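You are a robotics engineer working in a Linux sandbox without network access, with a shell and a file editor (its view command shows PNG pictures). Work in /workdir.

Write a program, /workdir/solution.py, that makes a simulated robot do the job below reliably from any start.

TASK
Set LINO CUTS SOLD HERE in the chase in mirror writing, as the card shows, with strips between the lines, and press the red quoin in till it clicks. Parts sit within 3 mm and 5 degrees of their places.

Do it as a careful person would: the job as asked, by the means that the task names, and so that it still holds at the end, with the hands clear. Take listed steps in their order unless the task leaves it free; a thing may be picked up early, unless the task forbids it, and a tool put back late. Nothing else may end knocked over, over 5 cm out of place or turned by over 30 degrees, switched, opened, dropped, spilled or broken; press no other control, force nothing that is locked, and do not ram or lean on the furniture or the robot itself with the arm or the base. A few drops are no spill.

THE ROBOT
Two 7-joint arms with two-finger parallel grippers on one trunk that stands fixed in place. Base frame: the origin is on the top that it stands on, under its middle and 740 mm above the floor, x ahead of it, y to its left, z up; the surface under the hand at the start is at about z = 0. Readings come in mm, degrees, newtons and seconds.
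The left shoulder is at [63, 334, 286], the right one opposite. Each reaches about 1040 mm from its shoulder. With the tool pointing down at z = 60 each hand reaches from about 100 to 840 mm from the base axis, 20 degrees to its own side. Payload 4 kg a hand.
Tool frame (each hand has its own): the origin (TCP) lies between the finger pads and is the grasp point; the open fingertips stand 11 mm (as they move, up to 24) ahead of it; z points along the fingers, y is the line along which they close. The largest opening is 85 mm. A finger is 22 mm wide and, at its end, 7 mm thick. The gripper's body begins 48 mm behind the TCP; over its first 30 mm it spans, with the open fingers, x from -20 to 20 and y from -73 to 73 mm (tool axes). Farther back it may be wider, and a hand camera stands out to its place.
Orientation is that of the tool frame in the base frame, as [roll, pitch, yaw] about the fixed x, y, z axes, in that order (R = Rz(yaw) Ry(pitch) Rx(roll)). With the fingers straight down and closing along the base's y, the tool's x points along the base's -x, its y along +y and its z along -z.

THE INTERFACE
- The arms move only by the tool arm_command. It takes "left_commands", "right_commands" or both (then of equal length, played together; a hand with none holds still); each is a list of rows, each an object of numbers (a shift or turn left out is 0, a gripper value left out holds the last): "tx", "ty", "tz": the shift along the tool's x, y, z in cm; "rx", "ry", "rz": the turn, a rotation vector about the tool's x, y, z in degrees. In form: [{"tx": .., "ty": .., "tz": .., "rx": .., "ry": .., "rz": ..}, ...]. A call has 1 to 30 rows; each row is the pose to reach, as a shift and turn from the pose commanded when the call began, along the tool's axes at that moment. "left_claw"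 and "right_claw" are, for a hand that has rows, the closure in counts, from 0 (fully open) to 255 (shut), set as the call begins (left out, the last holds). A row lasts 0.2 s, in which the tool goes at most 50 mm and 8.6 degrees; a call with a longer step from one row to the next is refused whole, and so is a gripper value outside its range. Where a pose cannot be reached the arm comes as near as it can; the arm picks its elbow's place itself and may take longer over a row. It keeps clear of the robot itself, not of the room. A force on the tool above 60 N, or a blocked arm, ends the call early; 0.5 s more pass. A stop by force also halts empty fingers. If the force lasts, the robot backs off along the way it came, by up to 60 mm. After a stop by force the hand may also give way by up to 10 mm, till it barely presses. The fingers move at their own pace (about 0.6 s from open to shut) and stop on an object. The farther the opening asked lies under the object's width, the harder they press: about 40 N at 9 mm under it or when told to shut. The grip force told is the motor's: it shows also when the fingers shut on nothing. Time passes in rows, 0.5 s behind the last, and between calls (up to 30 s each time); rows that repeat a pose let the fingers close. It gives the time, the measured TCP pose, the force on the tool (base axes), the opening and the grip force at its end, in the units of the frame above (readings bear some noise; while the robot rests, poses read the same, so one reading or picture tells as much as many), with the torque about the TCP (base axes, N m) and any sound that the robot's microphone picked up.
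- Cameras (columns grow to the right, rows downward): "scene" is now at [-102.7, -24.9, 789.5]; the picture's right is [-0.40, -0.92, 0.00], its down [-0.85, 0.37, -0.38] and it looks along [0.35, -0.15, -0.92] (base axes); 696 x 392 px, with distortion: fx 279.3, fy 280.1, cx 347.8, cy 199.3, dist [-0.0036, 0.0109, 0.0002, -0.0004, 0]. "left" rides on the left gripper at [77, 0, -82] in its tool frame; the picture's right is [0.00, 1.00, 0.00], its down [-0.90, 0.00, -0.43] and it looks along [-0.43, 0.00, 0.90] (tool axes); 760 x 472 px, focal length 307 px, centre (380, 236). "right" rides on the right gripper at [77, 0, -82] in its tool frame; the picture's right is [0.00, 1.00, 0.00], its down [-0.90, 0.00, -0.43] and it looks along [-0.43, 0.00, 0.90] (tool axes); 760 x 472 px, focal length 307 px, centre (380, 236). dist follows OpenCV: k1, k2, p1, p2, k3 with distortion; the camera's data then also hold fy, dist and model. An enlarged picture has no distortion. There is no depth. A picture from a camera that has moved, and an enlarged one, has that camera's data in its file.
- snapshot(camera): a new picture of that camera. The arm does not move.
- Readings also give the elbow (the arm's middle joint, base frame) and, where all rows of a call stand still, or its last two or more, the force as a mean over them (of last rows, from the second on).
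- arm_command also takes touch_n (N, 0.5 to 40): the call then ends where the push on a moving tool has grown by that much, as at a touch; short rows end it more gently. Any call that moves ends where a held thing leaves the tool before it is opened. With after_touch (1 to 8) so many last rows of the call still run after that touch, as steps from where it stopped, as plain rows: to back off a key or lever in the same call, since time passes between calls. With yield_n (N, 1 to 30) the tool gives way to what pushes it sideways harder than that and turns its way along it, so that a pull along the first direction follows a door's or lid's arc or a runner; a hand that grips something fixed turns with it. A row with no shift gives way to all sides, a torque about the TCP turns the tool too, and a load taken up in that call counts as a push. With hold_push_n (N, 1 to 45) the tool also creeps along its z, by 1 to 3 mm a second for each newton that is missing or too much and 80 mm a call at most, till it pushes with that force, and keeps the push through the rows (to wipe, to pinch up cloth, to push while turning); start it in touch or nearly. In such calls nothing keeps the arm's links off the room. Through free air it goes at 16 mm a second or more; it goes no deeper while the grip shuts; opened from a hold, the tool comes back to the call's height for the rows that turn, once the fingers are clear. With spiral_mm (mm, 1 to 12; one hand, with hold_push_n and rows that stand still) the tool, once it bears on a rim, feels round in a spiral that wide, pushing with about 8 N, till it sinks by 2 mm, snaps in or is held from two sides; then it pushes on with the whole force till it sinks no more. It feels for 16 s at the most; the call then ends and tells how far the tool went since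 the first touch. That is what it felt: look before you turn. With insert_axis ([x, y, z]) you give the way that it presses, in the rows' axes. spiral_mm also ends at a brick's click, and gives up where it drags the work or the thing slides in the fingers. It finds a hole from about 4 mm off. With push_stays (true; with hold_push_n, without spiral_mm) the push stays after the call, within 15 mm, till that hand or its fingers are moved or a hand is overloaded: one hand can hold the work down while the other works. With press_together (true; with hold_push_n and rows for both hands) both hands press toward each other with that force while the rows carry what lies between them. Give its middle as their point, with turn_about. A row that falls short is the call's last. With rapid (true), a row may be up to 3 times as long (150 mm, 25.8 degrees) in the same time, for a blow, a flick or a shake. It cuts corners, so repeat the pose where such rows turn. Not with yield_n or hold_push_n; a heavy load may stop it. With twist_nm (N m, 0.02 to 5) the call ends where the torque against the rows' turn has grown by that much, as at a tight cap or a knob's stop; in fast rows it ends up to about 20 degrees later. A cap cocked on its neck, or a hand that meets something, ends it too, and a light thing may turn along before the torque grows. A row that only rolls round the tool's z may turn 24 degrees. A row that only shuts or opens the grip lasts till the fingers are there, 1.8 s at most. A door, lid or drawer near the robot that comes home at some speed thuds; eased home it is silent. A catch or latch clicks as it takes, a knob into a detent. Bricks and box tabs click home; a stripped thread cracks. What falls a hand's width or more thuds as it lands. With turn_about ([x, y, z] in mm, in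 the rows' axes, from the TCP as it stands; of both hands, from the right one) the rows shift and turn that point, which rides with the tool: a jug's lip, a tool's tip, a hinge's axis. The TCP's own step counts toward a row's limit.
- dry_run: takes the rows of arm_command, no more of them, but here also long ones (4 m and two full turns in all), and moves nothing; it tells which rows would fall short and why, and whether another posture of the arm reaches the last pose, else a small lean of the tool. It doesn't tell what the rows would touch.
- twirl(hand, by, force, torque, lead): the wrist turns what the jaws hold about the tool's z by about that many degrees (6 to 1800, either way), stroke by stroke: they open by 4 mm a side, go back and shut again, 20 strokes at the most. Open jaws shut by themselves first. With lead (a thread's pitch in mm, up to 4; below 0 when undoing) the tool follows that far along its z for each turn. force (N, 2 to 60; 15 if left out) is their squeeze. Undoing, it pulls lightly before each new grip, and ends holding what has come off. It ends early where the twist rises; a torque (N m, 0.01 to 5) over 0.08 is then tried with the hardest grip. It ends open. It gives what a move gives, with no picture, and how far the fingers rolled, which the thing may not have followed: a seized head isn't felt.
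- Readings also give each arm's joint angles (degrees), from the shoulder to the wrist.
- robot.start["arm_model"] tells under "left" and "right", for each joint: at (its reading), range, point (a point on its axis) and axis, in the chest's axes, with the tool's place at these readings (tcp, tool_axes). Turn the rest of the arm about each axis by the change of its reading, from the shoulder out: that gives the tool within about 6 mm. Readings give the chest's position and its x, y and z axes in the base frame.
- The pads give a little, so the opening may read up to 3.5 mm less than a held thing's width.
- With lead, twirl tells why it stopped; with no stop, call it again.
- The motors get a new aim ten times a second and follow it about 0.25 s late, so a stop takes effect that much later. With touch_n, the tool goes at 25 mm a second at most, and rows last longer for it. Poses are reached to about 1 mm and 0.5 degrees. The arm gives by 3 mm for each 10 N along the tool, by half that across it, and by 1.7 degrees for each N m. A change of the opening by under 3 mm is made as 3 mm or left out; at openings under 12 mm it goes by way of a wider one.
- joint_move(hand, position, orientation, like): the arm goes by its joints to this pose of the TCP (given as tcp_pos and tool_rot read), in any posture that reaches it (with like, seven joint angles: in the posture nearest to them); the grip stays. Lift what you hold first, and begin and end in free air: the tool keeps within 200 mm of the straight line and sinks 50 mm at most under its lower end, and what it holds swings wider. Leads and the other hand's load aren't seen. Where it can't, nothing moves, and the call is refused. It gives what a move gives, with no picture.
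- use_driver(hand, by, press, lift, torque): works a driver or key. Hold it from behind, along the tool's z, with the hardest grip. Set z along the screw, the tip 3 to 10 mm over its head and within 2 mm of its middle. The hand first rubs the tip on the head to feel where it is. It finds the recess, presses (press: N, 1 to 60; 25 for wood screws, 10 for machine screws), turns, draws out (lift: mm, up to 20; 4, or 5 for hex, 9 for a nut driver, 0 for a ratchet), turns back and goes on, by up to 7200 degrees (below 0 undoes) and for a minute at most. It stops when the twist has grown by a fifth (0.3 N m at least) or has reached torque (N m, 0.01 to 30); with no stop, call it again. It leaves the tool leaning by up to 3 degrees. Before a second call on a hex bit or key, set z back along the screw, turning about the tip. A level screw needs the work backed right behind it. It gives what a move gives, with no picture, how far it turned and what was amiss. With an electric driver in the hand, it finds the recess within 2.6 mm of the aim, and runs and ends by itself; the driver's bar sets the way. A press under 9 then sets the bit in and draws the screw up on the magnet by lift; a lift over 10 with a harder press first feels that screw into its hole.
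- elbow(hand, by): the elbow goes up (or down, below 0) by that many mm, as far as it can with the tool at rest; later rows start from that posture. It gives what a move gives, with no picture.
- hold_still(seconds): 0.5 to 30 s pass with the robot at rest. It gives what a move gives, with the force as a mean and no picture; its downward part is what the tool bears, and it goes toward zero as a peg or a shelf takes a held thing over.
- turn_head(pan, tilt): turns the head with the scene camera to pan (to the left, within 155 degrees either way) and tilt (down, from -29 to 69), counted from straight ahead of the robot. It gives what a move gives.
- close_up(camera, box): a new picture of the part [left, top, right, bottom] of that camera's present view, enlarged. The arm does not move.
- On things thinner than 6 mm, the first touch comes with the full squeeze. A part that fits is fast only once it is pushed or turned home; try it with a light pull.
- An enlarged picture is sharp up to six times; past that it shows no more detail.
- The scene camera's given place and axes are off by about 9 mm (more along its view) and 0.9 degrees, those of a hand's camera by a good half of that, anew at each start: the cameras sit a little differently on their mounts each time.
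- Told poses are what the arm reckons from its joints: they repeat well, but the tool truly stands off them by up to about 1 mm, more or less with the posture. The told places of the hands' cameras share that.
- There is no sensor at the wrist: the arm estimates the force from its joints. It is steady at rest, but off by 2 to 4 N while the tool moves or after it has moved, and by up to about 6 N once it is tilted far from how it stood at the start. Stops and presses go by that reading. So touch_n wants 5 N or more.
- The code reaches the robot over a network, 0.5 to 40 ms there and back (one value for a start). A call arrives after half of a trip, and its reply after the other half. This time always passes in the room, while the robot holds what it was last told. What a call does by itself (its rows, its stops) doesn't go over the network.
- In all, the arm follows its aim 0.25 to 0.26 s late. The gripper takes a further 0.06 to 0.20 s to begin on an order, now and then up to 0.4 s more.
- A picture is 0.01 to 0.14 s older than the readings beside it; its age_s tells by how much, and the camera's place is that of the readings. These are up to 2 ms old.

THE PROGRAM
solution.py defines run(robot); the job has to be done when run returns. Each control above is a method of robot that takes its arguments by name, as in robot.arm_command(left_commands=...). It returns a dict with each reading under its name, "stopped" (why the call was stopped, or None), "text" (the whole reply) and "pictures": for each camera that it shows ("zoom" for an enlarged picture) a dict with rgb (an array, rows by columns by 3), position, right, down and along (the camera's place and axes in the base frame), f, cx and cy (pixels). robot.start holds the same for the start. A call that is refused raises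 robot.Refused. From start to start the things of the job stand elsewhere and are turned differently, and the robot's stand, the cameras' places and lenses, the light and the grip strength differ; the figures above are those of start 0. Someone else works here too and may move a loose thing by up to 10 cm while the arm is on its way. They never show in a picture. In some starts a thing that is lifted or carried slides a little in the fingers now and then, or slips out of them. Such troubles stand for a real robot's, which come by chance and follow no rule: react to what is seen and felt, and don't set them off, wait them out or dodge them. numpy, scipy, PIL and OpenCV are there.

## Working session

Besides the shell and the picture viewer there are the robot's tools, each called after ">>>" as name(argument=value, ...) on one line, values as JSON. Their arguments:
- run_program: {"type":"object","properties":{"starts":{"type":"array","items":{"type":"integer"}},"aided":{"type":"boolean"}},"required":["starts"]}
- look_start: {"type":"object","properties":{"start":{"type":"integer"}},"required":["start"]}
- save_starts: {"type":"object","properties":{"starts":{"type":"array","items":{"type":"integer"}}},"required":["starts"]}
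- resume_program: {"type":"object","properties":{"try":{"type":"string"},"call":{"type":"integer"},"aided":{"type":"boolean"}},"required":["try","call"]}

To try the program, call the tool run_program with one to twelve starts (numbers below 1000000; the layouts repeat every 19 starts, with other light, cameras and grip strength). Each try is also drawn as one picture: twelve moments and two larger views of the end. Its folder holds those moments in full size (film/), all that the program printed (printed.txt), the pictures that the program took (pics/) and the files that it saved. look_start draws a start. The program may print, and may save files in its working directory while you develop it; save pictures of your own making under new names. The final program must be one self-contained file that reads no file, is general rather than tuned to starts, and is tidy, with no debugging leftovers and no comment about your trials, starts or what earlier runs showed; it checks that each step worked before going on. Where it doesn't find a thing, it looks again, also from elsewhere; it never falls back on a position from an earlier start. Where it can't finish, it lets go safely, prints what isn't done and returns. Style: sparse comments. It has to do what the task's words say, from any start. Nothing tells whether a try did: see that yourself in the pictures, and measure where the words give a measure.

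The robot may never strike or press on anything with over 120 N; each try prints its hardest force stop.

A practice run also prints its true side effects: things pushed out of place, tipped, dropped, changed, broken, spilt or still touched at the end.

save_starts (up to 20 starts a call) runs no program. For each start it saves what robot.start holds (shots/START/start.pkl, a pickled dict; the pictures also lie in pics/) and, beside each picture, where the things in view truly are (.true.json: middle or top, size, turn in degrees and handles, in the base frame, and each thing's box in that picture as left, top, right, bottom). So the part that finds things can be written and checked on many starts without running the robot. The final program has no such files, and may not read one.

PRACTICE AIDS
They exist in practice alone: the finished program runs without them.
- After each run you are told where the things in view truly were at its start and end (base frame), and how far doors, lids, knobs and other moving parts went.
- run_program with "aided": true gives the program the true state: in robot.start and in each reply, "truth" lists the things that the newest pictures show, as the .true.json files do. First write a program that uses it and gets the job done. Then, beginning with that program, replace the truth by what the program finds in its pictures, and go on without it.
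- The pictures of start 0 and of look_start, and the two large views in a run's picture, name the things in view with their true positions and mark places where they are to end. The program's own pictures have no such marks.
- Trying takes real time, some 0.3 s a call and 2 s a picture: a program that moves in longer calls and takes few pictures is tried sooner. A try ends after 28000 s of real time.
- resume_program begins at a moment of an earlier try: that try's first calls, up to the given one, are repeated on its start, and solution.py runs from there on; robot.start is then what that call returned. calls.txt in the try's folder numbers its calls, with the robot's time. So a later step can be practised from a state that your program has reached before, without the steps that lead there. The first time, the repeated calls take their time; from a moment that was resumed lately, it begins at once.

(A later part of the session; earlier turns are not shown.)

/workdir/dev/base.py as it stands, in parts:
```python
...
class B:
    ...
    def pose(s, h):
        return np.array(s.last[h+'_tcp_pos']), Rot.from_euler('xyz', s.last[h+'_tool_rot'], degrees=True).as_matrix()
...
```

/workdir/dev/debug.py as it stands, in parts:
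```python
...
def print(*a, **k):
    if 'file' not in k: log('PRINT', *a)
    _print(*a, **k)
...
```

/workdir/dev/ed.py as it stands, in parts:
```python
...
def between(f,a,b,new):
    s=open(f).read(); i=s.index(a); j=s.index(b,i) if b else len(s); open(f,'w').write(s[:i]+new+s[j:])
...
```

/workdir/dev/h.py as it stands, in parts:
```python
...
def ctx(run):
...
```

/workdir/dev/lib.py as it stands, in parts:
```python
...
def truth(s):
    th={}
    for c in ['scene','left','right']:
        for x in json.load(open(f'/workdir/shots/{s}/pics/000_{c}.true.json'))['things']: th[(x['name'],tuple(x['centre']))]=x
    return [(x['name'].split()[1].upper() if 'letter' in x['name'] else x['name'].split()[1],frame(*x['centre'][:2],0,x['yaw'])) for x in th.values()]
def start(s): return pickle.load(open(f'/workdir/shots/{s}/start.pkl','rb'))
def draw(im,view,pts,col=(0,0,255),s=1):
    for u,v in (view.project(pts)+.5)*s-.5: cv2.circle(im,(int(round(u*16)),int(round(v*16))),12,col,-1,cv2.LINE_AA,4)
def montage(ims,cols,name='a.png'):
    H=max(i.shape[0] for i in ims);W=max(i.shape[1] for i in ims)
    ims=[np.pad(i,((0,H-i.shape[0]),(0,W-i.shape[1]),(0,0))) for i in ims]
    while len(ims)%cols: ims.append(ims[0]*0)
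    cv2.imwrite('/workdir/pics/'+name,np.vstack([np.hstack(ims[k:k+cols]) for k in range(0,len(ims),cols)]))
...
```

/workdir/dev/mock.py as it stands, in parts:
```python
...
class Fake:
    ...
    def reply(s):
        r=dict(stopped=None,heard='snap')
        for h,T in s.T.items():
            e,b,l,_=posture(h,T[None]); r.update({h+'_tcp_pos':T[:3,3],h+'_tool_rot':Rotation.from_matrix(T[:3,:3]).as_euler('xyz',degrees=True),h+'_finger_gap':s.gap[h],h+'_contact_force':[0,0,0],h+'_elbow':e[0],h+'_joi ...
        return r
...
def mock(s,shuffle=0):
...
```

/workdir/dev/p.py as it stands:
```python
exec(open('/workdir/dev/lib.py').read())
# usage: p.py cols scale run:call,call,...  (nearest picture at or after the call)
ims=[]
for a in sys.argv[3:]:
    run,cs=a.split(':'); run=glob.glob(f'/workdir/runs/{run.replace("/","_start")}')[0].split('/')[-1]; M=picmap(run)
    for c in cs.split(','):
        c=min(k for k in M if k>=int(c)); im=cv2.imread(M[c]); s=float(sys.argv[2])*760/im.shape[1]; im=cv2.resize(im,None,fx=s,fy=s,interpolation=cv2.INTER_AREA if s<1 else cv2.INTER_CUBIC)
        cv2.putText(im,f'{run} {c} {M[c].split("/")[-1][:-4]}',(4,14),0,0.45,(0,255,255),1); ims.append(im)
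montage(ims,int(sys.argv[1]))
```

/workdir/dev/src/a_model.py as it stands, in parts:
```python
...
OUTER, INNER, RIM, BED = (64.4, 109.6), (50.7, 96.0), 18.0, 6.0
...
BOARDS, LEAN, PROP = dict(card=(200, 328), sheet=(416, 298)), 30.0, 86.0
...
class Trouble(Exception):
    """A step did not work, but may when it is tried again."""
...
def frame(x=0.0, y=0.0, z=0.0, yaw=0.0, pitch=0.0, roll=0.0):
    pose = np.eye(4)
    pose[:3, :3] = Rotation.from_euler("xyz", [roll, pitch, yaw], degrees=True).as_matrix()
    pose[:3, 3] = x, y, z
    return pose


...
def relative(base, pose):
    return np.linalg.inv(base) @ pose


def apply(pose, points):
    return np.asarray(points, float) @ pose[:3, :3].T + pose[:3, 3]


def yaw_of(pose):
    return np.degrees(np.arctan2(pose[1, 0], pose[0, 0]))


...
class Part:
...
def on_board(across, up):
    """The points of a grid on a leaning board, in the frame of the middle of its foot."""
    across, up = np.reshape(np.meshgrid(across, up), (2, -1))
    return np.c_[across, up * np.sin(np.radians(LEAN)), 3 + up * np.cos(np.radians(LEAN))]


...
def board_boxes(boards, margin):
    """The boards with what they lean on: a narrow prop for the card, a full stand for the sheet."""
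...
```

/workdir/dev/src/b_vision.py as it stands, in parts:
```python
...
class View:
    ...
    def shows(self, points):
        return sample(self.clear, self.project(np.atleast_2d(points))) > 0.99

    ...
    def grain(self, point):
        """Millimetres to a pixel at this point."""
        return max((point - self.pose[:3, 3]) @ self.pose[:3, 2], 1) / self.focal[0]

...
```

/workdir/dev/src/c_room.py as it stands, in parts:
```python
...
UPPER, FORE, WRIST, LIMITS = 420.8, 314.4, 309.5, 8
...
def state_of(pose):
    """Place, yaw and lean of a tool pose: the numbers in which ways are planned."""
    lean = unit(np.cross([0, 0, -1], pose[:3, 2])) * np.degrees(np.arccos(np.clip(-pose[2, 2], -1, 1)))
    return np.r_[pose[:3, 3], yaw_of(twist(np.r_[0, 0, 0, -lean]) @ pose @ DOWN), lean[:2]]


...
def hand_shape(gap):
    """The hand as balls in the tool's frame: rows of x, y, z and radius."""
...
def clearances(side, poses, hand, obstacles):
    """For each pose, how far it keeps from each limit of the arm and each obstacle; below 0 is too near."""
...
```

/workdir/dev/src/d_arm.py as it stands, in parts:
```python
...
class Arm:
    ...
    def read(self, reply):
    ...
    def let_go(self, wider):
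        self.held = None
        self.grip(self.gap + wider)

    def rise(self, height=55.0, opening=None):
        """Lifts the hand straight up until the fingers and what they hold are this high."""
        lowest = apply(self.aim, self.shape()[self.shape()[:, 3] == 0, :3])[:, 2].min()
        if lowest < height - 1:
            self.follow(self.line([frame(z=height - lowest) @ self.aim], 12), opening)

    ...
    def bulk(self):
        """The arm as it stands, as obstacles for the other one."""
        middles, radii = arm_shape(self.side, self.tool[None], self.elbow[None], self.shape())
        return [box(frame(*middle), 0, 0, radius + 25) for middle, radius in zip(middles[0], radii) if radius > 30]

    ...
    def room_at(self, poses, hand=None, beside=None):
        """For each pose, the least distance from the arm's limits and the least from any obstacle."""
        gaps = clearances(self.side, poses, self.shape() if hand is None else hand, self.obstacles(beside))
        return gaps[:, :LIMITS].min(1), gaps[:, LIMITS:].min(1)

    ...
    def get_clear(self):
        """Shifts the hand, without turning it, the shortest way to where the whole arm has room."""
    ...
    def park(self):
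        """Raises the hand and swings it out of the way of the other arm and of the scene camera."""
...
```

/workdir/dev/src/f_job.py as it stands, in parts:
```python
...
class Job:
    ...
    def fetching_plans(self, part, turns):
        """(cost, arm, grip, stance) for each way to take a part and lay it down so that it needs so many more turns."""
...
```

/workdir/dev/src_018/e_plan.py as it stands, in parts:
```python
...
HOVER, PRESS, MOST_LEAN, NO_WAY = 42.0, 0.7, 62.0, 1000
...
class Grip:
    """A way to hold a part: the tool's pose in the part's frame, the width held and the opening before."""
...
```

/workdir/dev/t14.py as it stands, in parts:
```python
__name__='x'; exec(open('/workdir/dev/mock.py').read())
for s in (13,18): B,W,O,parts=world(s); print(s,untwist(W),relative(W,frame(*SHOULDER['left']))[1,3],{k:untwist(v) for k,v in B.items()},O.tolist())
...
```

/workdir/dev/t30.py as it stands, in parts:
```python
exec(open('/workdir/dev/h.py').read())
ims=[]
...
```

```bash
cd /workdir; cat dev/debug.py dev/build.py dev/ed.py dev/h.py dev/mockall.sh; ls dev
```

```text
import time, pickle, traceback
np.set_printoptions(suppress=True, precision=2, linewidth=200)
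_LOG = open('log.txt', 'w'); _N = [0]; _T0 = time.time(); _POSES = {}
def log(*a): print(f'[{_N[0]} {time.time()-_T0:.0f}s]', *a, file=_LOG, flush=True)
class _Robot:
    def __init__(s, r): s.r = r; s.start = r.start; s.Refused = r.Refused; s.truth = r.start.get('truth')
    def __getattr__(s, name):
        def call(**kw):
            _N[0] += 1
            reply = getattr(s.r, name)(**kw)
            if reply.get('truth'): s.truth = reply['truth']
            if name in ('snapshot', 'close_up'): _POSES[_N[0]] = (name, kw, {k: v for k, v in reply.items() if k not in ('pictures', 'text')})
            extra = {k: v for k, v in reply.items() if not k.startswith(('left', 'right', 'chest', 'head', 'stopped in')) and k not in ('text', 'pictures', 'clock', 'truth') and v}
            if name in ('elbow', 'joint_move'): log('   ', name, np.round(reply[kw['hand']+'_joint angles']).astype(int), reply[kw['hand']+'_tcp_pos'], extra or '')
            if name == 'arm_command':
                h = 'left' if 'left_commands' in kw else 'right'
                log('   ', h[0], len(kw[h+'_commands']), {k: v for k, v in kw.items() if 'commands' not in k} or '', reply[h+'_tcp_pos'], reply[h+'_tool_rot'], 'F', reply[h+'_contact_force'], 'gap', reply[h+'_finger_gap'], 'q', np.round(reply[h+'_joint angles']).astype(int), extra or '')
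            return reply
        return call
def _trace(cls, name, show=lambda *a, **k: '', after=lambda r, *a, **k: ''):
    f = getattr(cls, name)
    def g(*a, **k):
        log(name, show(*a, **k))
        r = f(*a, **k)
        t = after(r, *a, **k)
        if t: log(name, '->', t)
        return r
    setattr(cls, name, g)
def _p(pose): return np.r_[pose[:3, 3], yaw_of(pose)].round(1)
def _parts(job): return ' '.join(f'{p.kind}({p.pose[0,3]:.0f},{p.pose[1,3]:.0f},{yaw_of(p.pose):.0f}{'' if p.stands_on_table() else ',z%.0f,s%.0f' % (p.pose[2,3], slant(p.pose))})' for p in job.room.loose)
_trace(Job, 'calibrate_hand', lambda j, a: a.side, lambda r, j, a: f'{a.camera.fix} {_p(j.room.chase)}')
_trace(Job, 'get_bearings', after=lambda r, j: f'scene {j.scene.fix} boards { {k: _p(v) for k, v in j.room.boards.items()} } wall {_p(j.room.wall)}')
_trace(Job, 'look_around', lambda j, c: c.name, lambda r, j, c: f'{len(j.room.loose)} {_parts(j)} unclear {[p[:2].round().tolist() for p in j.unclear]}')
_trace(Job, 'search', lambda j: j.missing())
_trace(Job, 'find_card')
_trace(Job, 'fetch', lambda j, p: p[0].kind)
_trace(Job, 'approach', lambda j, a, g: f'{a.side} {g.part.kind} {_p(g.part.pose)} tool {state_of(g.part.pose @ g.pose).round()} open {g.opening}', lambda r, j, a, g: f'{r} {_p(g.part.pose)}')
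_trace(Job, 'put_down', after=lambda r, j, a, p: f'{_p(j.room.loose[-1].pose)} slant {slant(j.room.loose[-1].pose):.0f}')
_trace(Job, 'take_stock', after=lambda r, j: f'done {len(j.room.done)}')
_trace(Job, 'identify_stray', lambda j, v, n, p: f'{n} {p}', lambda r, *a: r and f'{r.kind} {_p(r.pose)} slant {slant(r.pose):.0f}')
_trace(Job, 'place', lambda j, a, s, *r: s.kind)
_trace(Job, 'empty_hand')
_fit = View.fit; _SH = []; _FITS = []; _sits = sits_at
def sits_at(view, kind, place):
    _FITS.clear(); r = _sits(view, kind, place); p, s = max(_FITS, key=lambda f: f[1], default=(place, 0)); log('  SET', kind, untwist(relative(place, p))[[0, 1, 5]], round(s, 2), '' if r else 'NO'); return r
def _logged_fit(self, edges, pose, reaches, freedom=(50, 50, 0, 0, 0, 30)):
    r = _fit(self, edges, pose, reaches, freedom); _SH.append(float(r[1]))
    who = traceback.extract_stack(limit=2)[0].name
    if who == 'sits_at' or traceback.extract_stack(limit=3)[0].name == 'sits_at': _FITS.append(r)
    if who in ('see_chase',) and reaches[0] == 2 and r[1] < 0.75: log('  fit', who, untwist(relative(pose, r[0])), round(r[1], 2))
    return r
View.fit = _logged_fit
_held = Arm.see_held
def _seen(self):
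    before = self.held.pose.copy(); first = self.seen is None
    try: _held(self)
    finally: log('  HELD', 'first' if first else 'later', self.held.kind, untwist(relative(before, self.held.pose)), [round(x, 2) for x in _SH[-(1 if first else 8):]])
Arm.see_held = _seen
_print = print
def print(*a, **k):
    if 'file' not in k: log('PRINT', *a)
    _print(*a, **k)
_run = run
def run(robot):
    try: _run(_Robot(robot))
    finally: pickle.dump(_POSES, open('poses.pkl', 'wb'))
    _print(f'calls {_N[0]}, {time.time()-_T0:.0f} s')
import glob,sys
s=''.join(open(f).read() for f in sorted(glob.glob('/workdir/dev/src/*.py')))
for extra in sys.argv[1:]: s+='\n\n'+open('/workdir/dev/'+extra+'.py').read()
compile(s,'solution.py','exec'); open('/workdir/solution.py','w').write(s); print(len(s.splitlines()),'lines')
def sub(f,a,b):
    s=open(f).read(); assert s.count(a)==1,(f,a,s.count(a)); open(f,'w').write(s.replace(a,b))
def between(f,a,b,new):
    s=open(f).read(); i=s.index(a); j=s.index(b,i) if b else len(s); open(f,'w').write(s[:i]+new+s[j:])
M='dev/src/a_model.py'; V='dev/src/b_vision.py'; R='dev/src/c_room.py'; A='dev/src/d_arm.py'; P='dev/src/e_plan.py'; J='dev/src/f_job.py'; D='dev/debug.py'
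exec(open('/workdir/dev/lib.py').read())
import re
def ctx(run):
    L=open(f'/workdir/runs/{run}/log.txt').read().splitlines(); M=picmap(run); fix={}; side=None
    for l in L:
        if m:=re.search(r'calibrate_hand (left|right)',l): side=m[1]
        if m:=re.search(r'calibrate_hand -> \[(.*?)\] \[(.*?)\]',l): fix[side]=np.array(m[1].split(),float); c=np.array(m[2].split(),float); chase=frame(*c)
        if m:=re.search(r'get_bearings -> scene \[(.*?)\] boards (.*) wall \[(.*?)\]',l): fix['scene']=np.array(m[1].split(),float); B={k:frame(*v) for k,v in eval(m[2],dict(array=np.array)).items()}; wall=frame(*np.array(m[3].split(),float))
    moves=[]
    for l in L:
        if m:=re.match(r"\[(\d+) \d+s\]     ([lr]) \d+ (?:\{.*?\})? \[(.*?)\] \[(.*?)\] F .* gap ([\d.]+)",l):
            moves.append((int(m[1]),dict(l='left',r='right')[m[2]],frame(*eval(m[3]),*eval(m[4])[::-1]),float(m[5])))
    def view(call):
        f=M[call]; p=loadpic(f); cam=f.split('_')[-1][:-4]; wide=max(k for k in M if k<=call and 'zoom' not in M[k]); 
        P=pickle.load(open(f'/workdir/runs/{run}/poses.pkl','rb')); cam=P[call][1]['camera']
        wide=max(k for k in M if k<=call and M[k].endswith(cam+'.png')); g=white_balance(loadpic(M[wide])['rgb'])
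        if cam=='scene': return View(p,fix[cam],g,B),None
        _,_,tool,gap=[m for m in moves if m[0]<call and m[1]==cam][-1]
        v=View(dict(p,position=apply(tool,CAMERA)),fix[cam],1 if g is None else g,B); v.hide_fingers(tool,gap); return v,tool
    return dict(view=view,L=L,M=M,chase=chase,B=B,wall=wall,fix=fix,moves=moves)
export OMP_NUM_THREADS=1 OPENBLAS_NUM_THREADS=1
cd /workdir; a=""; b=""; i=0
for x in "$@"; do if [ $((i%2)) = 0 ]; then a="$a $x"; else b="$b $x"; fi; i=$((i+1)); done
python3 dev/mock.py $a > /tmp/a.txt 2>&1 &
python3 dev/mock.py $b > /tmp/b.txt 2>&1; wait
cat /tmp/a.txt /tmp/b.txt | sed -e 's/park\[ *135. *-\?610. *400. *-\?15.\]//g' -e 's/\[-\?0. -\?0. -\?0.\]//g' | cut -c1-600 | sort -n
base.py
build.py
col.py
debug.py
ed.py
ends.py
fit0.py
fit1.py
fit2.py
gl.py
h.py
lib.py
m.py
mean.pkl
mock.py
mockall.sh
oldworld
p.py
quoins.pkl
src
src_015
src_016
src_018
stats.py
t1.py
t10.py
t11.py
t12.py
t13.py
t14.py
t15.py
t16.py
t2.py
t20.py
t21.py
t22.py
t23.py
t24.py
t25.py
t26.py
t27.py
t28.py
t29.py
t3.py
t30.py
t31.py
t4.py
t5.py
t6.py
t7.py
t8.py
t9.py
v1_debug.py
world0.pkl
world1.pkl
world10.pkl
world11.pkl
world12.pkl
world13.pkl
world14.pkl
world15.pkl
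world16.pkl
world17.pkl
world18.pkl
world2.pkl
world3.pkl
world4.pkl
world5.pkl
world6.pkl
world7.pkl
world8.pkl
world9.pkl
```

```bash
cd /workdir; for s in 4 10 12 14 16 17 18; do echo == $s; grep -A12 "place strip" runs/018_start$s/log.txt | grep -E "touch_n': (12|18|24)" | cut -c1-200; done; cat dev/mock.py | head -120
```

```text
== 4
[161 255s]     l 19 {'touch_n': 12} [303.9, -197.0, 34.6] [-179.3, -0.5, -84.6] F [0.6, 3.4, 2.9] gap 16.0 q [ 60  53 -10  76  10  51  12] 
[272 407s]     l 19 {'touch_n': 12} [257.3, -201.5, 35.0] [-179.8, -0.1, -84.3] F [-0.5, 0.8, 2.5] gap 16.0 q [ 62  52 -14  79  15  50   4] 
[428 644s]     l 19 {'touch_n': 12} [212.3, -206.8, 34.6] [-179.7, -0.3, -84.2] F [-0.9, 1.4, 2.9] gap 16.0 q [74 50  0 82  0 47 10] 
== 10
[164 269s]     l 20 {'touch_n': 12} [346.7, 82.4, 35.3] [179.1, 0.1, 85.3] F [-0.4, 1.3, 5.9] gap 16.0 q [  56   36   20  120  -26   27 -101] 
[275 427s]     r 19 {'touch_n': 12} [301.4, 86.1, 35.8] [179.8, 0.1, 85.3] F [1.4, 1.4, -0.6] gap 16.0 q [ 48  45 -19  98  21  40   8] 
[432 663s]     l 20 {'touch_n': 12} [255.0, 90.2, 35.2] [180.0, -0.1, 85.2] F [0.5, 0.5, 3.2] gap 16.0 q [  62   32   14  132  -24   18 -112] 
== 12
[151 226s]     r 19 {'touch_n': 12} [500.8, 40.5, 34.4] [-179.9, 0.0, -179.3] F [-0.1, -1.7, 2.2] gap 16.1 q [ 33  53 -14  77  14  52 130] 
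[237 350s]     r 21 {'touch_n': 12} [500.1, -4.3, 35.5] [179.6, 0.4, -179.2] F [-4.1, -2.1, 2.7] gap 16.1 q [ 27  50 -16  84  17  47 131] 
[362 536s]     r 19 {'touch_n': 12} [499.3, -49.9, 36.7] [-179.9, 1.1, 0.3] F [-4.2, -2.0, 1.5] gap 16.1 q [ 41  48  15  90 -16  46 -19] 
== 14
[158 266s]     r 20 {'touch_n': 12} [289.1, 150.4, 34.9] [179.6, -0.8, 90.2] F [0.3, 0.9, 2.9] gap 16.0 q [ 57  48 -12  88  13  44  15] 
[257 406s]     r 20 {'touch_n': 12} [243.3, 152.7, 39.4] [179.9, -1.0, 90.2] F [-1.7, -1.9, 8.8] gap 16.0 q [64 46 -7 92  8 42 15] 
== 16
[164 267s]     r 20 {'touch_n': 12} [343.1, 134.4, 39.6] [179.6, -0.4, 83.9] F [-0.5, -2.1, 9.3] gap 15.9 q [55 48 -6 85  6 46 20] 
== 17
[161 235s]     r 19 {'touch_n': 12} [500.6, 39.1, 35.0] [-179.9, 0.0, 179.9] F [-0.6, 1.3, 1.3] gap 16.0 q [ 42  52   3  77  -3  51 142] 
[287 413s]     r 19 {'touch_n': 12} [500.6, -6.7, 34.9] [179.7, 0.2, 180.0] F [-0.9, 0.7, 1.6] gap 16.0 q [ 28  50 -15  84  16  47 132] 
[420 613s]     r 19 {'touch_n': 12} [499.3, -52.2, 36.9] [-180.0, 1.7, 0.0] F [-4.9, -0.1, 5.0] gap 16.0 q [ 39  47  13  89 -14  47 -21] 
== 18
[204 259s]     r 19 {'touch_n': 12} [318.5, -28.5, 34.5] [179.6, 0.1, 126.1] F [-1.4, 1.8, 4.7] gap 15.9 q [ 38  38 -16 116  21  29  57] 
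[400 517s]     r 20 {'touch_n': 12} [282.4, -55.8, 34.9] [179.8, 0.4, 126.1] F [-1.0, 0.7, 2.2] gap 15.9 q [ 39  35 -17 124  25  24  50] 
[577 762s]     r 20 {'touch_n': 12} [243.1, -79.2, 34.9] [-179.8, 0.0, -54.3] F [-0.8, 0.8, 1.6] gap 15.9 q [ 64  32  14 132 -24  18 -84] 
# kinematic mock: checks that planning gets through every layout
exec(open('/workdir/dev/lib.py').read())
import os
class Fake:
    def __init__(s,st):
        s.start=st; s.Refused=KeyError; s.T={h:frame(*st[h+'_tcp_pos'],*st[h+'_tool_rot'][::-1]) for h in('left','right')}; s.gap=dict(left=85.,right=85.); s.rows=0; s.calls=0; s.hold=None
    def reply(s):
        r=dict(stopped=None,heard='snap')
        for h,T in s.T.items():
            e,b,l,_=posture(h,T[None]); r.update({h+'_tcp_pos':T[:3,3],h+'_tool_rot':Rotation.from_matrix(T[:3,:3]).as_euler('xyz',degrees=True),h+'_finger_gap':s.gap[h],h+'_contact_force':[0,0,0],h+'_elbow':e[0],h+'_joint angles':[0]*6+[l[0]*(1 if h=='left' else -1)]})
        return r
    def arm_command(s,**k):
        h='left' if 'left_commands' in k else 'right'; rows=k[h+'_commands']; s.rows+=len(rows); s.calls+=1
        prev=np.eye(4)
        for r in rows:
            P=twist(np.array([r[x] for x in('tx','ty','tz','rx','ry','rz')])*[10,10,10,1,1,1]); d=untwist(relative(prev,P)); prev=P
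            if np.linalg.norm(d[:3])>50 or np.linalg.norm(d[3:])>8.6: print('   TOO LONG',d)
        s.T[h]=s.T[h]@P
        if h+'_claw' in k: s.gap[h]=max(np.interp(-k[h+'_claw'],-np.array((255,220,190,160,100,0)),(0,11.2,22,32,52,85.2)),s.hold or 0)
        return s.reply()
    def elbow(s,**k): return s.reply()
    def turn_head(s,**k): return s.reply()
def parts_of(s):
    d=start(s); P=[Part(k,p) for k,p in truth(s) if k in SIZE]; Q=[]
    for p in P:
        if all(apart(p.pose,q.pose)>10 for q in Q): Q.append(p)
    for h in('left','right'):
        p=d['pictures'][h]; g=white_balance(p['rgb'])
        if g is None: continue
        v=View(p,np.zeros(6),g); v.hide_fingers(frame(*d[h+'_tcp_pos'],*d[h+'_tool_rot'][::-1]),85)
        for n,q in spots(v,(np.array([-200,-850]),np.array([1100,850])),frame(5000)):
            x=identify(v,n,q)
            if x and all(apart(x.pose,q.pose)>20 for q in Q): Q.append(x)
    return Q
def world(s):
    f=f'/workdir/dev/world{s}.pkl'
    if not os.path.exists(f):
        d=start(s); p=d['pictures']['scene']; B={}; v=View(p,np.zeros(6),white_balance(p['rgb']),B)
        for n in BOARDS:
            b,sc=find_board(v,n)
            if sc>.45: B[n]=b
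        pickle.dump((B,find_wall(v,B),table_outline(v),[(p.kind,p.pose) for p in parts_of(s)]),open(f,'wb'))
    return pickle.load(open(f,'rb'))
QUOIN=pickle.load(open('/workdir/dev/quoins.pkl','rb')) if os.path.exists('/workdir/dev/quoins.pkl') else {}
def hook(job,slot): pass
def mock(s,shuffle=0):
    B,W,O,parts=world(s); rob=Fake(start(s)); rob.start=dict(rob.start,**rob.reply()); job=Job(rob); room=job.room; room.boards,room.wall,room.outline=B,W,O
    room.chase=[x for k,x in truth(s) if k=='chase'][0]; room.chase=room.chase@frame(yaw=90)@frame(y=-16.3) if False else room.chase@frame(y=-16.3)
    rng=np.random.default_rng(shuffle)
    if shuffle: parts=[(k,p@frame(yaw=rng.uniform(0,360)*(k in WIDTH))) for k,p in parts]
    if s in QUOIN: parts=[p for p in parts if p[0]!='quoin']+[('quoin',frame(*QUOIN[s],0,rng.uniform(0,360)) if s!=17 else frame(770,178,0,3))]
    if shuffle%2 or s in QUOIN and s!=17: parts=[(k,p@stance(k,roll=90) if k=='quoin' else p) for k,p in parts]
    if shuffle>=10: parts=[(k,p@stances(k)[rng.integers(len(stances(k)))] if k!='quoin' and rng.random()<.3 else p) for k,p in parts]
    log=[]; t=time.time()
    for a in job.arms: b=a.tool; a.get_clear(); a.at_rest=a.bulk(); log.append(f'{(a.tool[:3,3]-b[:3,3]).round()}')
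    for a in job.arms: a.park(); log.append(f'park{state_of(a.tool)[:4].round()}')
    if 'card' not in B: B['card']=frame(*{2:(842,190),9:(847,191),12:(806,182),17:(838,195)}[s])
    for a in job.arms:
        if room.off_wall(SHOULDER[a.side])>250:
            job.use(a); off=room.chase[:3,3]-SHOULDER[a.side]; out=np.degrees(np.arctan2(off[1],off[0]))
            n=sum(a.face(room.chase[:3,3],dd,out+tt) for tt,dd in ((50, 260), (120, 190), (180, 310), (240, 190), (310, 240))); a.calibrated=n>=3; log.append(f'cal{n}')
    job.clear_hands(); room.doubt=14.; room.loose=[Part(k,p) for k,p in parts]
    job.missing=lambda: []; job.refresh=lambda v: list(room.loose); job.misplaced=lambda a,s:[]; job.see_chase=lambda v,s: room.chase; job.look_around=lambda c:None; job.find_chase_again=lambda:None
    for a in job.arms: a.camera.look=lambda:None; a.see_held=lambda:None
    def tm(view):
        x,y=np.meshgrid(np.arange(-200,201)*5.+400,np.arange(-240,241)*5.); pts=np.dstack([x,y,0*x]); bare=np.zeros(x.shape,np.uint8)
        px=lambda p: np.round((np.asarray(p)[:,:2]-(-600,-1200))/5).astype(np.int32)
        cv2.fillConvexPoly(bare,px(O),1)
        rect=lambda P,a,b,c,d: cv2.fillConvexPoly(bare,px(apply(P,[(a,c,0),(b,c,0),(b,d,0),(a,d,0)])),0)
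        rect(room.chase,-68,68,-112,142); rect(frame(),-400,90,-60,60)
        for h in SHOULDER.values(): rect(frame(*h[:2]),-150,120,-70,70)
        for n,b in B.items(): rect(b,-BOARDS[n][0]/2,BOARDS[n][0]/2,0,400)
        for p in room.loose: rect(p.pose,-SIZE[p.kind][0]/2,SIZE[p.kind][0]/2,-15,15)
        return bare,pts
    globals()['table_map']=tm; job.scene.look=lambda:None
    pick=job.pick
    def pk(a,g):
        rob.hold=g.width; pick(a,g); rob.hold=None; lean=np.linalg.norm(state_of(a.tool)[4:]); log.append(a.side[0].lower()+g.part.kind[0]+(f'/{lean:.0f}' if lean>1 else ''))
    job.pick=pk
    globals()['print']=lambda *a: log.append('<'+' '.join(map(str,a))+'>')
    job.take_stock=job.empty_hand
    for slot in job.slots:
        if not any(p.kind==slot.kind for p in room.loose): room.done.append(slot); log.append('-'); continue
        job.remaining=lambda: [x for x in job.slots[job.slots.index(slot):] if x not in room.done]
        try:
            room.doubt=14.
            for _ in range(12):
                if slot not in room.done:
                    try: job.advance(slot)
                    except Trouble as e: log.append(f'<{e}>'); job.empty_hand()
            if slot not in room.done: raise Lost('loop')
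        except Lost as e: log.append(f'!!!{e} {[p.pose[:2,3].round() for p in room.loose if p.kind==slot.kind]}'); room.done.append(slot); hook(job,slot); room.loose=[p for p in room.loose if p not in [p for p in room.loose if p.kind==slot.kind][:1]]; job.left.held=job.right.held=None
    del globals()['print']
    print(s,' '.join(log),f'| rows {rob.rows} calls {rob.calls} cpu {time.time()-t:.0f}',flush=True)
if __name__=='__main__':
    for a in sys.argv[1:]:
        s,_,sh=a.partition(':')
        try: mock(int(s),int(sh or 0))
        except Trouble as e: globals().pop('print',0); print(s,'TROUBLE',e)
```

```bash
cd /workdir; cat > /tmp/e.py <<'EOF'
exec(open('dev/ed.py').read())
between(J,'''            if not stopped or now[2] < RIM - 7:''','''        raise Trouble(f"the {slot.kind} met something on its way in")''','''            if now[2] < BED + 2.3 or slot.kind != "strip" and (not stopped or now[2] < BED + 5):
                arm.let_go(8)
                return arm.rise(HOVER)
            if now[2] > RIM - 1.2:
                break
            # It has entered but rubs, and the hand has given way; or a strip's free end has caught on the rim.
            shift = now - goal + 2 * (slot.kind == "strip") * self.room.chase[:3, 0]
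            tools = [frame(*shift) @ tools[-1], frame(*shift[:2]) @ tools[-1]]
''')
EOF
python3 /tmp/e.py; cat dev/lib.py; grep -E "look_around ->|get_bearings ->|PRINT|fetch" runs/018_start8/log.txt | cut -c1-700 | head -30
```

```text
import glob,pickle,json,time,sys
for _f in sorted(glob.glob('/workdir/dev/src/*.py')): exec(compile(open(_f).read(),_f,'exec'))
View.__init__.__defaults__=({},)
np.set_printoptions(suppress=True,precision=2,linewidth=200)
def truth(s):
    th={}
    for c in ['scene','left','right']:
        for x in json.load(open(f'/workdir/shots/{s}/pics/000_{c}.true.json'))['things']: th[(x['name'],tuple(x['centre']))]=x
    return [(x['name'].split()[1].upper() if 'letter' in x['name'] else x['name'].split()[1],frame(*x['centre'][:2],0,x['yaw'])) for x in th.values()]
def start(s): return pickle.load(open(f'/workdir/shots/{s}/start.pkl','rb'))
def draw(im,view,pts,col=(0,0,255),s=1):
    for u,v in (view.project(pts)+.5)*s-.5: cv2.circle(im,(int(round(u*16)),int(round(v*16))),12,col,-1,cv2.LINE_AA,4)
def montage(ims,cols,name='a.png'):
    H=max(i.shape[0] for i in ims);W=max(i.shape[1] for i in ims)
    ims=[np.pad(i,((0,H-i.shape[0]),(0,W-i.shape[1]),(0,0))) for i in ims]
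    while len(ims)%cols: ims.append(ims[0]*0)
    cv2.imwrite('/workdir/pics/'+name,np.vstack([np.hstack(ims[k:k+cols]) for k in range(0,len(ims),cols)]))
def loadpic(path):
    p=json.load(open(path.replace('.png','.json'))); p['rgb']=cv2.imread(path)[:,:,::-1].copy(); return p
def picmap(run):
    calls=[int(l.split()[0]) for l in open(f'/workdir/runs/{run}/calls.txt') if l.split()[-1] in('snapshot','close_up')]
    files=sorted([f for f in glob.glob(f'/workdir/runs/{run}/pics/*.png') if not f.split('/')[-1].startswith('000')],key=lambda f:int(f.split('/')[-1].split('_')[0]))
    return dict(zip(calls,files))
[45 85s] get_bearings -> scene [-5.47 -7.6   0.43 -0.67 -0.63 -1.83] boards {'card': array([ 494. , -488. ,    0. ,  -90.5]), 'sheet': array([498. , -63. ,   0. , -96.5])} wall [745.2   6.5   0.  -89.5]
[54 98s] look_around -> 19 E(259,-476,-84) T(191,-440,55) I(548,-381,59) D(371,-373,26) O(502,-327,106) L(446,-297,92) S(201,-256,93) H(315,-254,137) O(75,-235,13) U(358,-10,78) C(139,43,157) E(248,105,61) N(158,145,74) R(424,242,104) S(333,282,37) strip(262,-361,104) strip(414,5,86) strip(408,142,100) quoin(421,-502,-68,z11,s90) unclear [[270.0, -402.0], [250.0, -318.0], [408.0, -38.0], [420.0, 12.0], [414.0, 48.0], [412.0, 100.0], [396.0, 184.0], [198.0, -122.0]]
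[58 105s] look_around -> 20 E(256,-472,-85) T(188,-435,53) I(548,-381,59) D(368,-369,25) O(499,-325,105) L(442,-294,92) S(198,-253,93) H(315,-254,137) O(72,-232,13) U(358,-10,78) C(139,43,157) E(248,105,61) N(158,145,74) R(424,242,104) S(333,282,37) strip(260,-358,104) strip(414,5,86) strip(408,142,100) quoin(418,-498,-70,z11,s90) L(134,-426,-158) unclear []
[64 113s] look_around -> 20 E(256,-472,-85) T(188,-435,53) I(546,-380,59) D(367,-371,25) O(499,-326,106) S(198,-253,93) H(311,-253,137) O(72,-232,13) U(358,-10,78) C(139,43,157) E(248,105,61) N(158,145,74) R(424,242,104) S(333,282,37) strip(260,-358,104) strip(414,5,86) strip(408,142,100) quoin(418,-498,-70,z11,s90) L(134,-426,-158) L(448,-211,103) unclear [[268.0, -324.0], [228.0, -258.0]]
[64 113s] fetch L
[94 164s] fetch I
[98 173s] fetch O
[116 209s] fetch I
[120 218s] fetch I
[121 223s] fetch I
[122 228s] fetch I
[123 233s] PRINT Not done: no hand can get at the I. Not in place: I, N, O, strip, C, U, T, S, strip, S, O, L, D, strip, H, E, R, E, quoin.
```

```bash
cd /workdir; cat > dev/t32.py <<'EOF'
exec(open('/workdir/dev/mock.py').read())
c_={}
exec(open('/workdir/dev/h.py').read())
C=ctx('018_start8')
s=8; rob=Fake(start(s)); rob.start=dict(rob.start,**rob.reply()); job=Job(rob); room=job.room
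room.boards,room.wall,room.chase=C['B'],C['wall'],C['chase']
txt="E(256,-472,-85) T(188,-435,53) I(546,-380,59) D(367,-371,25) O(499,-326,106) S(198,-253,93) H(311,-253,137) O(72,-232,13) U(358,-10,78) C(139,43,157) E(248,105,61) N(158,145,74) R(424,242,104) S(333,282,37) strip(260,-358,104) strip(414,5,86) strip(408,142,100) L(134,-426,-158)"
room.loose=[Part(m[0],frame(float(m[1]),float(m[2]),0,float(m[3]))) for m in re.findall(r'(\w+)\((-?\d+),(-?\d+),(-?\d+)\)',txt)]
for a in job.arms: a.get_clear(); a.at_rest=a.bulk()
for a in job.arms: a.park(); a.calibrated=True
I=room.loose[2]
for keepO in (1,0):
  if not keepO: room.loose.pop(4)
  for d in (14,9.5,5,0.5):
    room.doubt=d
    pl=job.fetching_plans(I,0)
    print(keepO,d,len(pl),[(round(p[0]),p[1].side,state_of(I.pose@p[2].pose).round().tolist()) for p in sorted(pl,key=lambda p:p[0])[:3]])
print(relative(room.boards['card'],I.pose)[:3,3], relative(room.boards['sheet'],I.pose)[:3,3])
print([ (k,p[:2,3].round(),round(yaw_of(p))) for k,p in truth(8) if k=='I'])
EOF
python3 dev/t32.py; python3 dev/p.py 2 1 018/8:55,57,62,63 2>&1 | tail -1; ls runs/018_start8/pics | head -60
```

```text
1 14 0 []
1 9.5 0 []
1 5 0 []
1 0.5 2 [(97, 'right', [544.0, -371.0, 34.0, 75.0, -22.0, -4.0]), (109, 'right', [544.0, -371.0, 33.0, 75.0, -22.0, -4.0])]
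0 14 0 []
0 9.5 0 []
0 5 0 []
0 0.5 2 [(97, 'right', [544.0, -371.0, 34.0, 75.0, -22.0, -4.0]), (109, 'right', [544.0, -371.0, 33.0, 75.0, -22.0, -4.0])]
[-108.45   51.06    0.  ] [309.53  83.58   0.  ]
[('I', array([ 545., -381.]), 59)]
000_left.json
000_left.png
000_right.json
000_right.png
000_scene.json
000_scene.png
002_scene.json
002_scene.png
011_scene.json
011_scene.png
018_left.json
018_left.png
021_left.json
021_left.png
023_left.json
023_left.png
027_left.json
027_left.png
031_left.json
031_left.png
038_right.json
038_right.png
042_right.json
042_right.png
044_right.json
044_right.png
048_right.json
048_right.png
053_right.json
053_right.png
059_zoom.json
059_zoom.png
060_scene.json
060_scene.png
061_scene.json
061_scene.png
062_zoom.json
062_zoom.png
063_zoom.json
063_zoom.png
064_zoom.json
064_zoom.png
065_zoom.json
065_zoom.png
066_zoom.json
066_zoom.png
067_zoom.json
067_zoom.png
068_zoom.json
068_zoom.png
069_zoom.json
069_zoom.png
070_scene.json
070_scene.png
072_right.json
072_right.png
073_zoom.json
073_zoom.png
076_right.json
076_right.png
```

```bash
cd /workdir; python3 - <<'EOF'
exec(open('dev/h.py').read())
C=ctx('018_start8')
ims=[]
for c in sorted(C['M']):
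    if 46<=c<=123:
        v,t=C['view'](c)
        if v.shows(np.array([546,-380,10.]))[0]:
            print(c,C['M'][c].split('/')[-1],round(v.grain(np.array([546,-380,10.])),2))
EOF
```

```text
46 061_scene.png 3.44
48 063_zoom.png 0.71
54 069_zoom.png 0.75
55 070_scene.png 3.44
57 072_right.png 0.96
60 076_right.png 0.4
61 077_right.png 0.4
62 078_zoom.png 0.4
63 079_zoom.png 0.4
64 080_zoom.png 0.4
66 082_scene.png 3.44
69 086_left.png 0.65
98 120_scene.png 3.44
99 121_scene.png 3.44
103 126_right.png 0.58
120 146_scene.png 3.44
121 147_scene.png 3.44
122 148_scene.png 3.44
123 149_scene.png 3.44
```

```bash
cd /workdir; python3 - <<'EOF'
exec(open('dev/h.py').read())
C=ctx('018_start8')
ims=[]
for c in (54,57,60,103):
    v,t=C['view'](c); im=np.clip(v.rgb,0,255).astype(np.uint8)[:,:,::-1].copy()
    for n,p in C['B'].items():
        w,h=BOARDS[n]; draw(im,v,apply(p,on_board((-w/2,w/2),np.arange(0,h,8)))); draw(im,v,apply(p,on_board(np.arange(-w/2,w/2,8),(0,))))
    ims.append(im)
montage(ims,2)
EOF
```

```text
(no output)
```

View /workdir/pics/a.png

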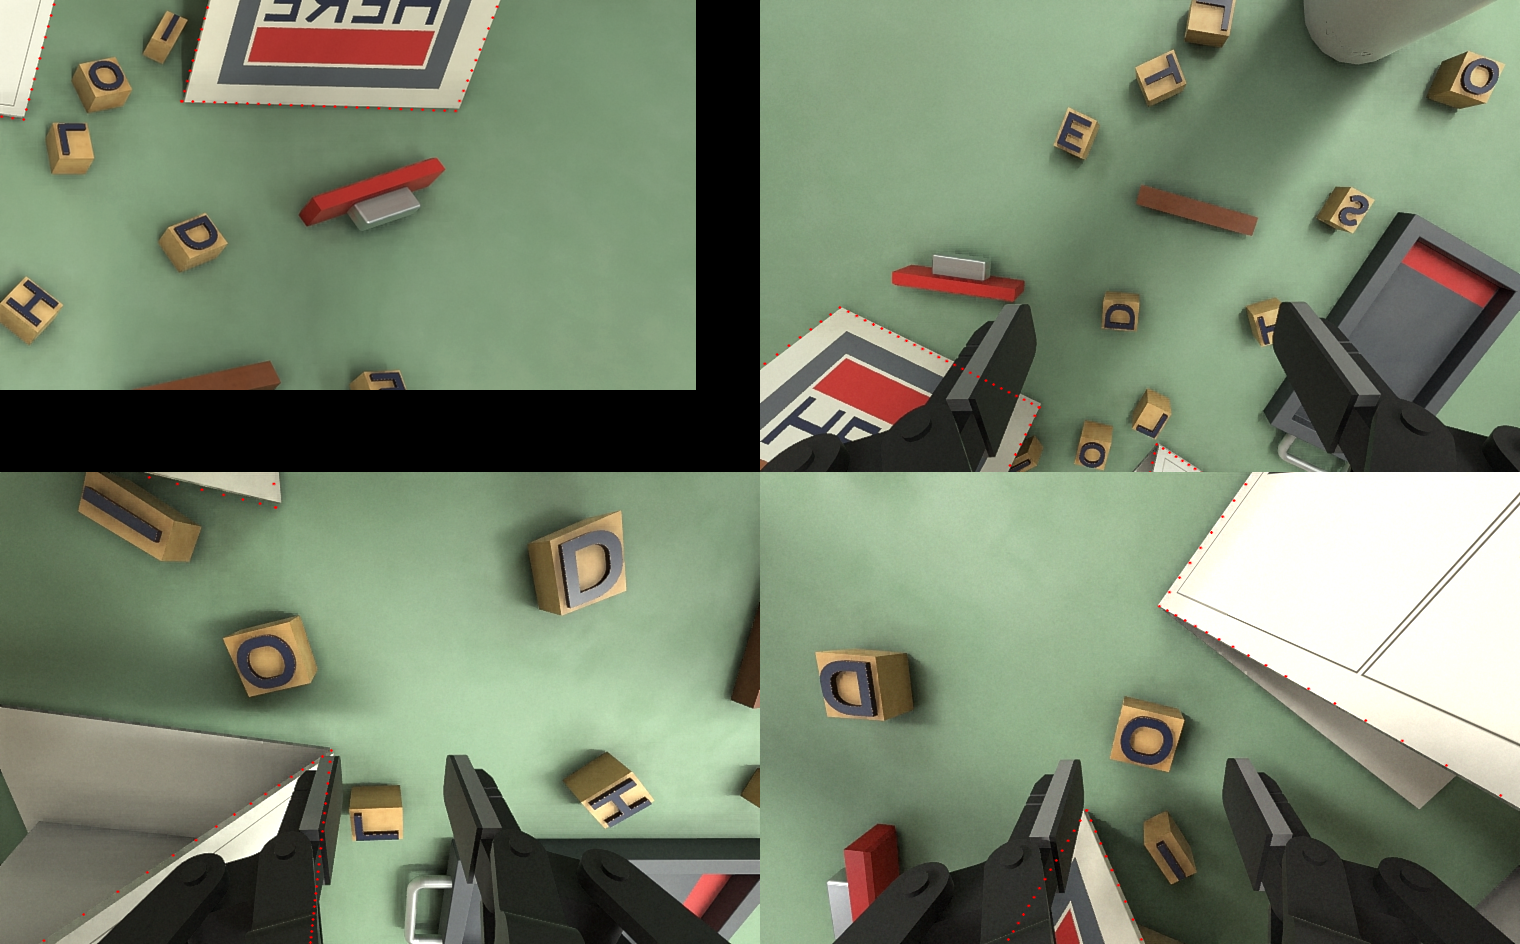

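```bash
cd /workdir; cat >> dev/t32.py <<'EOF'
room.doubt=0
arm=job.right
res=[]
for (yaw,width),skew,pitch,roll,spare,ax in product([(0,30),(180,30),(90,16),(270,16)],(0,-14,14,-25,25),range(-70,71,10),(0,-10,10,-20,20,-30,30),(7,4),(0,1)):
    low=11*abs(np.sin(np.radians(pitch)))+(width/2+spare+7)*abs(np.sin(np.radians(roll)))
    z=max(9,low+2)
    if z>=17: continue
    g=Grip(I,frame(0,0,z,yaw+skew,pitch,roll),width,spare,0)
    res.append((g,(yaw,skew,pitch,roll,spare,ax)))
out=[]
for g,k in res:
    T=g.tools(I.pose) if not k[-1] else [I.pose@g.pose@frame(z=-h) for h in (0,21,42)]
    out.append(T)
out=np.array(out); ops=np.array([g.opening for g,_ in res]); R=np.zeros((len(res),2))
for v in np.unique(ops):
    i=np.flatnonzero(ops==v); a,b=arm.room_at(out[i].reshape(-1,4,4),hand_shape(v),I); R[i]=np.c_[a.reshape(-1,3).min(1),b.reshape(-1,3).min(1)]
    gaps=clearances('right',out[i].reshape(-1,4,4),hand_shape(v),board_boxes(room.boards,0))
    R[i,1]=np.where(R[i,1]>0,gaps[:,LIMITS:-1].min(1).reshape(-1,3).min(1),R[i,1])
for ax in (0,1):
    L=[(R[i,1],R[i,0],res[i][1]) for i in range(len(res)) if res[i][1][-1]==ax and R[i,0]>0]
    for l in sorted(L,reverse=True)[:25]: print(round(l[0],1),round(l[1]),l[2])
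    print()
EOF
python3 dev/t32.py | tail -53
```

```text
[('I', array([ 545., -381.]), 59)]
0.6 60 (0, 14, 20, -10, 7, 0)
0.4 60 (0, 14, 20, -10, 4, 0)
-3.4 13 (0, 0, 10, -30, 4, 0)
-4.5 22 (90, -25, 40, 0, 7, 0)
-4.9 29 (90, 0, 50, 20, 4, 0)
-5.1 66 (90, -14, 40, 10, 7, 0)
-5.2 57 (90, -25, 30, 0, 4, 0)
-5.8 5 (0, -14, 10, -30, 4, 0)
-5.9 57 (90, -25, 30, 0, 7, 0)
-5.9 86 (90, 0, 40, 20, 7, 0)
-5.9 12 (270, 0, -40, -10, 7, 0)
-5.9 12 (90, 0, 40, 10, 7, 0)
-6.0 65 (90, -14, 40, 10, 4, 0)
-6.1 68 (0, 25, 20, -10, 7, 0)
-6.1 4 (270, -14, -40, 0, 4, 0)
-6.2 4 (270, -14, -40, 0, 7, 0)
-6.2 10 (270, 14, -40, -20, 7, 0)
-6.2 10 (90, 14, 40, 20, 7, 0)
-6.3 12 (270, 0, -40, -10, 4, 0)
-6.3 12 (90, 0, 40, 10, 4, 0)
-6.3 86 (90, 0, 40, 20, 4, 0)
-6.3 9 (90, 14, 40, 20, 4, 0)
-6.3 9 (270, 14, -40, -20, 4, 0)
-6.4 67 (0, 25, 20, -10, 4, 0)
-6.4 64 (270, 25, -30, -30, 4, 0)

0.6 60 (0, 14, 20, -10, 7, 1)
0.4 60 (0, 14, 20, -10, 4, 1)
-1.9 22 (90, -25, 40, 0, 4, 1)
-2.4 29 (0, 0, 10, -30, 4, 1)
-2.9 22 (90, -25, 40, 0, 7, 1)
-3.8 57 (90, -25, 30, 0, 4, 1)
-4.2 15 (0, -14, 10, -30, 4, 1)
-4.5 9 (270, 14, -40, -20, 4, 1)
-4.8 4 (270, -14, -40, 0, 4, 1)
-4.9 57 (90, -25, 30, 0, 7, 1)
-5.1 4 (270, -14, -40, 0, 7, 1)
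-5.2 12 (270, 0, -40, -10, 4, 1)
-5.2 12 (90, 0, 40, 10, 4, 1)
-5.2 12 (270, 0, -40, -10, 7, 1)
-5.2 12 (90, 0, 40, 10, 7, 1)
-5.5 56 (0, 14, 10, -10, 4, 1)
-5.7 56 (0, 14, 10, -10, 7, 1)
-6.1 10 (270, 14, -40, -20, 7, 1)
-6.1 68 (0, 25, 20, -10, 7, 1)
-6.4 67 (0, 25, 20, -10, 4, 1)
-7.0 14 (0, -25, 10, -30, 4, 1)
-7.3 75 (90, -14, 30, 10, 7, 1)
-7.4 75 (90, -14, 30, 10, 4, 1)
-8.4 93 (270, 0, -20, -20, 4, 1)
-8.5 69 (270, 14, -30, -20, 4, 1)
```

```bash
cd /workdir; python3 - <<'EOF'
s=open('dev/t32.py').read()
s=s[:s.index("res=[]")]+'''
room.loose=[I]
res=[]
for (yaw,width),skew,pitch,roll,spare,x,top in product([(0,30),(180,30),(90,16),(270,16)],(0,-14,14),range(-60,61,10),(0,-10,10,-20,20),(7,4),(0,-9,9),(9,13)):
    low=11*abs(np.sin(np.radians(pitch)))+(width/2+spare+7)*abs(np.sin(np.radians(roll)))
    z=max(top,low+2)
    if z>=16: continue
    g=Grip(I,frame(yaw=yaw)@frame(x,0,z,skew,pitch,roll),width,spare,0)
    res.append((g,(yaw,skew,pitch,roll,spare,x,top)))
out=np.array([g.tools(I.pose) for g,_ in res]); ops=np.array([g.opening for g,_ in res]); R=np.zeros((len(res),6))
for v in np.unique(ops):
    i=np.flatnonzero(ops==v); a,b=arm.room_at(out[i].reshape(-1,4,4),hand_shape(v),I); R[i,0]=a.reshape(-1,3).min(1)
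    gaps=clearances('right',out[i].reshape(-1,4,4),hand_shape(v),board_boxes(room.boards,0))
    R[i,2:]=gaps[:,LIMITS:].reshape(len(i),3,-1).min(1); R[i,1]=R[i,2:5].min(1)
L=[(R[i,1],i) for i in range(len(res)) if R[i,0]>0 and R[i,5]>0]
for l,i in sorted(L,reverse=True)[:40]: print(R[i].round(1),res[i][1])
'''
open('dev/t33.py','w').write(s)
EOF
python3 dev/t33.py | tail -40
```

```text
[61.   1.7  1.7 11.   2.9  5.1] (0, 14, 20, -10, 7, 0, 13)
[61.   1.4  1.4 11.   2.9  4.8] (0, 14, 20, -10, 4, 0, 13)
[60.2  0.6  0.6 10.2  2.1  2.9] (0, 14, 20, -10, 7, 0, 9)
[60.   0.4  0.4 10.   1.9  2.1] (0, 14, 20, -10, 4, 0, 9)
[59.6 -2.4 -2.4  0.8 20.   6.5] (0, 14, 10, -10, 4, 9, 13)
[58.1 -2.5 -2.5 -1.1 19.6  2.5] (0, 14, 10, -10, 4, 9, 9)
[73.2 -2.7 -2.7 50.3 -0.6  5.5] (270, -14, -20, -10, 4, -9, 13)
[59.6 -2.8 -2.8  0.8 20.   6.8] (0, 14, 10, -10, 7, 9, 13)
[58.1 -2.8 -2.8 -1.1 19.6  2.8] (0, 14, 10, -10, 7, 9, 9)
[11.7 -3.3 -3.3 53.7 -2.4  2.4] (90, -14, 50, 10, 4, 9, 13)
[11.7 -3.3 -3.3 53.7 -2.4  2.4] (90, -14, 50, 10, 4, 9, 9)
[ 9.7 -3.4 -3.4 51.9  9.5  2.8] (270, 14, -40, -20, 4, -9, 13)
[ 9.7 -3.4 -3.4 51.9  9.5  2.8] (270, 14, -40, -20, 4, -9, 9)
[12.1 -3.4 -3.4 50.9 12.6  2. ] (270, 0, -40, -10, 4, -9, 9)
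[12.1 -3.4 -3.4 50.9 12.6  2. ] (90, 0, 40, 10, 4, 9, 9)
[43.9 -3.6 -3.6 49.5 14.1  6.8] (270, -14, -30, 0, 4, -9, 13)
[43.9 -3.6 -3.6 41.1 23.   6.8] (90, -14, 30, 0, 4, 9, 13)
[ 4.3 -3.6 -3.6 50.7  5.9  1.3] (270, -14, -40, 0, 4, -9, 9)
[61.4 -3.7 -3.7 52.5 -1.4  2. ] (90, -14, 40, 10, 4, 9, 9)
[86.  -3.7 -3.7 52.7 -2.   2.8] (270, 0, -40, -20, 4, -9, 13)
[86.  -3.7 -3.7 52.7 -2.   2.8] (270, 0, -40, -20, 4, -9, 9)
[83.4 -3.7 -3.7 52.7 -2.   2.8] (90, 0, 40, 20, 4, 9, 13)
[83.4 -3.7 -3.7 52.7 -2.   2.8] (90, 0, 40, 20, 4, 9, 9)
[12.4 -3.7 -3.7 50.9 12.6  2.7] (270, 0, -40, -10, 4, -9, 13)
[12.4 -3.7 -3.7 50.9 12.6  2.7] (90, 0, 40, 10, 4, 9, 13)
[72.2 -3.8 -3.8 48.5 -2.3  2. ] (270, -14, -20, -10, 7, -9, 9)
[61.8 -4.  -4.  52.5 -1.1  2.7] (90, -14, 40, 10, 4, 9, 13)
[74.5 -4.  -4.  43.3  1.   1.7] (90, -14, 30, 10, 4, 9, 9)
[44.  -4.1 -4.1 47.5 12.1  3.2] (270, -14, -30, 0, 7, -9, 9)
[44.  -4.1 -4.1 39.3 21.8  3.2] (90, -14, 30, 0, 7, 9, 9)
[74.9 -4.1 -4.1 51.3 -3.8  3.9] (270, -14, -30, -10, 4, -9, 13)
[74.9 -4.1 -4.1 44.   1.7  3.9] (90, -14, 30, 10, 4, 9, 13)
[72.  -4.2 -4.2 50.3 -2.6  1.5] (270, -14, -20, -10, 4, -9, 9)
[27.7 -4.5 -4.5 47.  16.6  8.6] (270, -14, -20, 0, 4, -9, 13)
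[54.4 -4.7 -4.7 49.6 16.5  3.9] (270, 0, -30, -10, 4, -9, 13)
[54.4 -4.7 -4.7 40.  16.5  3.9] (90, 0, 30, 10, 4, 9, 13)
[27.7 -4.7 -4.7 45.4 16.6  9. ] (270, -14, -20, 0, 7, -9, 13)
[12.  -4.8 -4.8 52.2 -2.1  2.9] (90, -14, 50, 10, 7, 9, 13)
[12.  -4.8 -4.8 52.2 -2.1  2.9] (90, -14, 50, 10, 7, 9, 9)
[54.4 -4.8 -4.8 47.4 15.2  3.9] (270, 0, -30, -10, 7, -9, 13)
```

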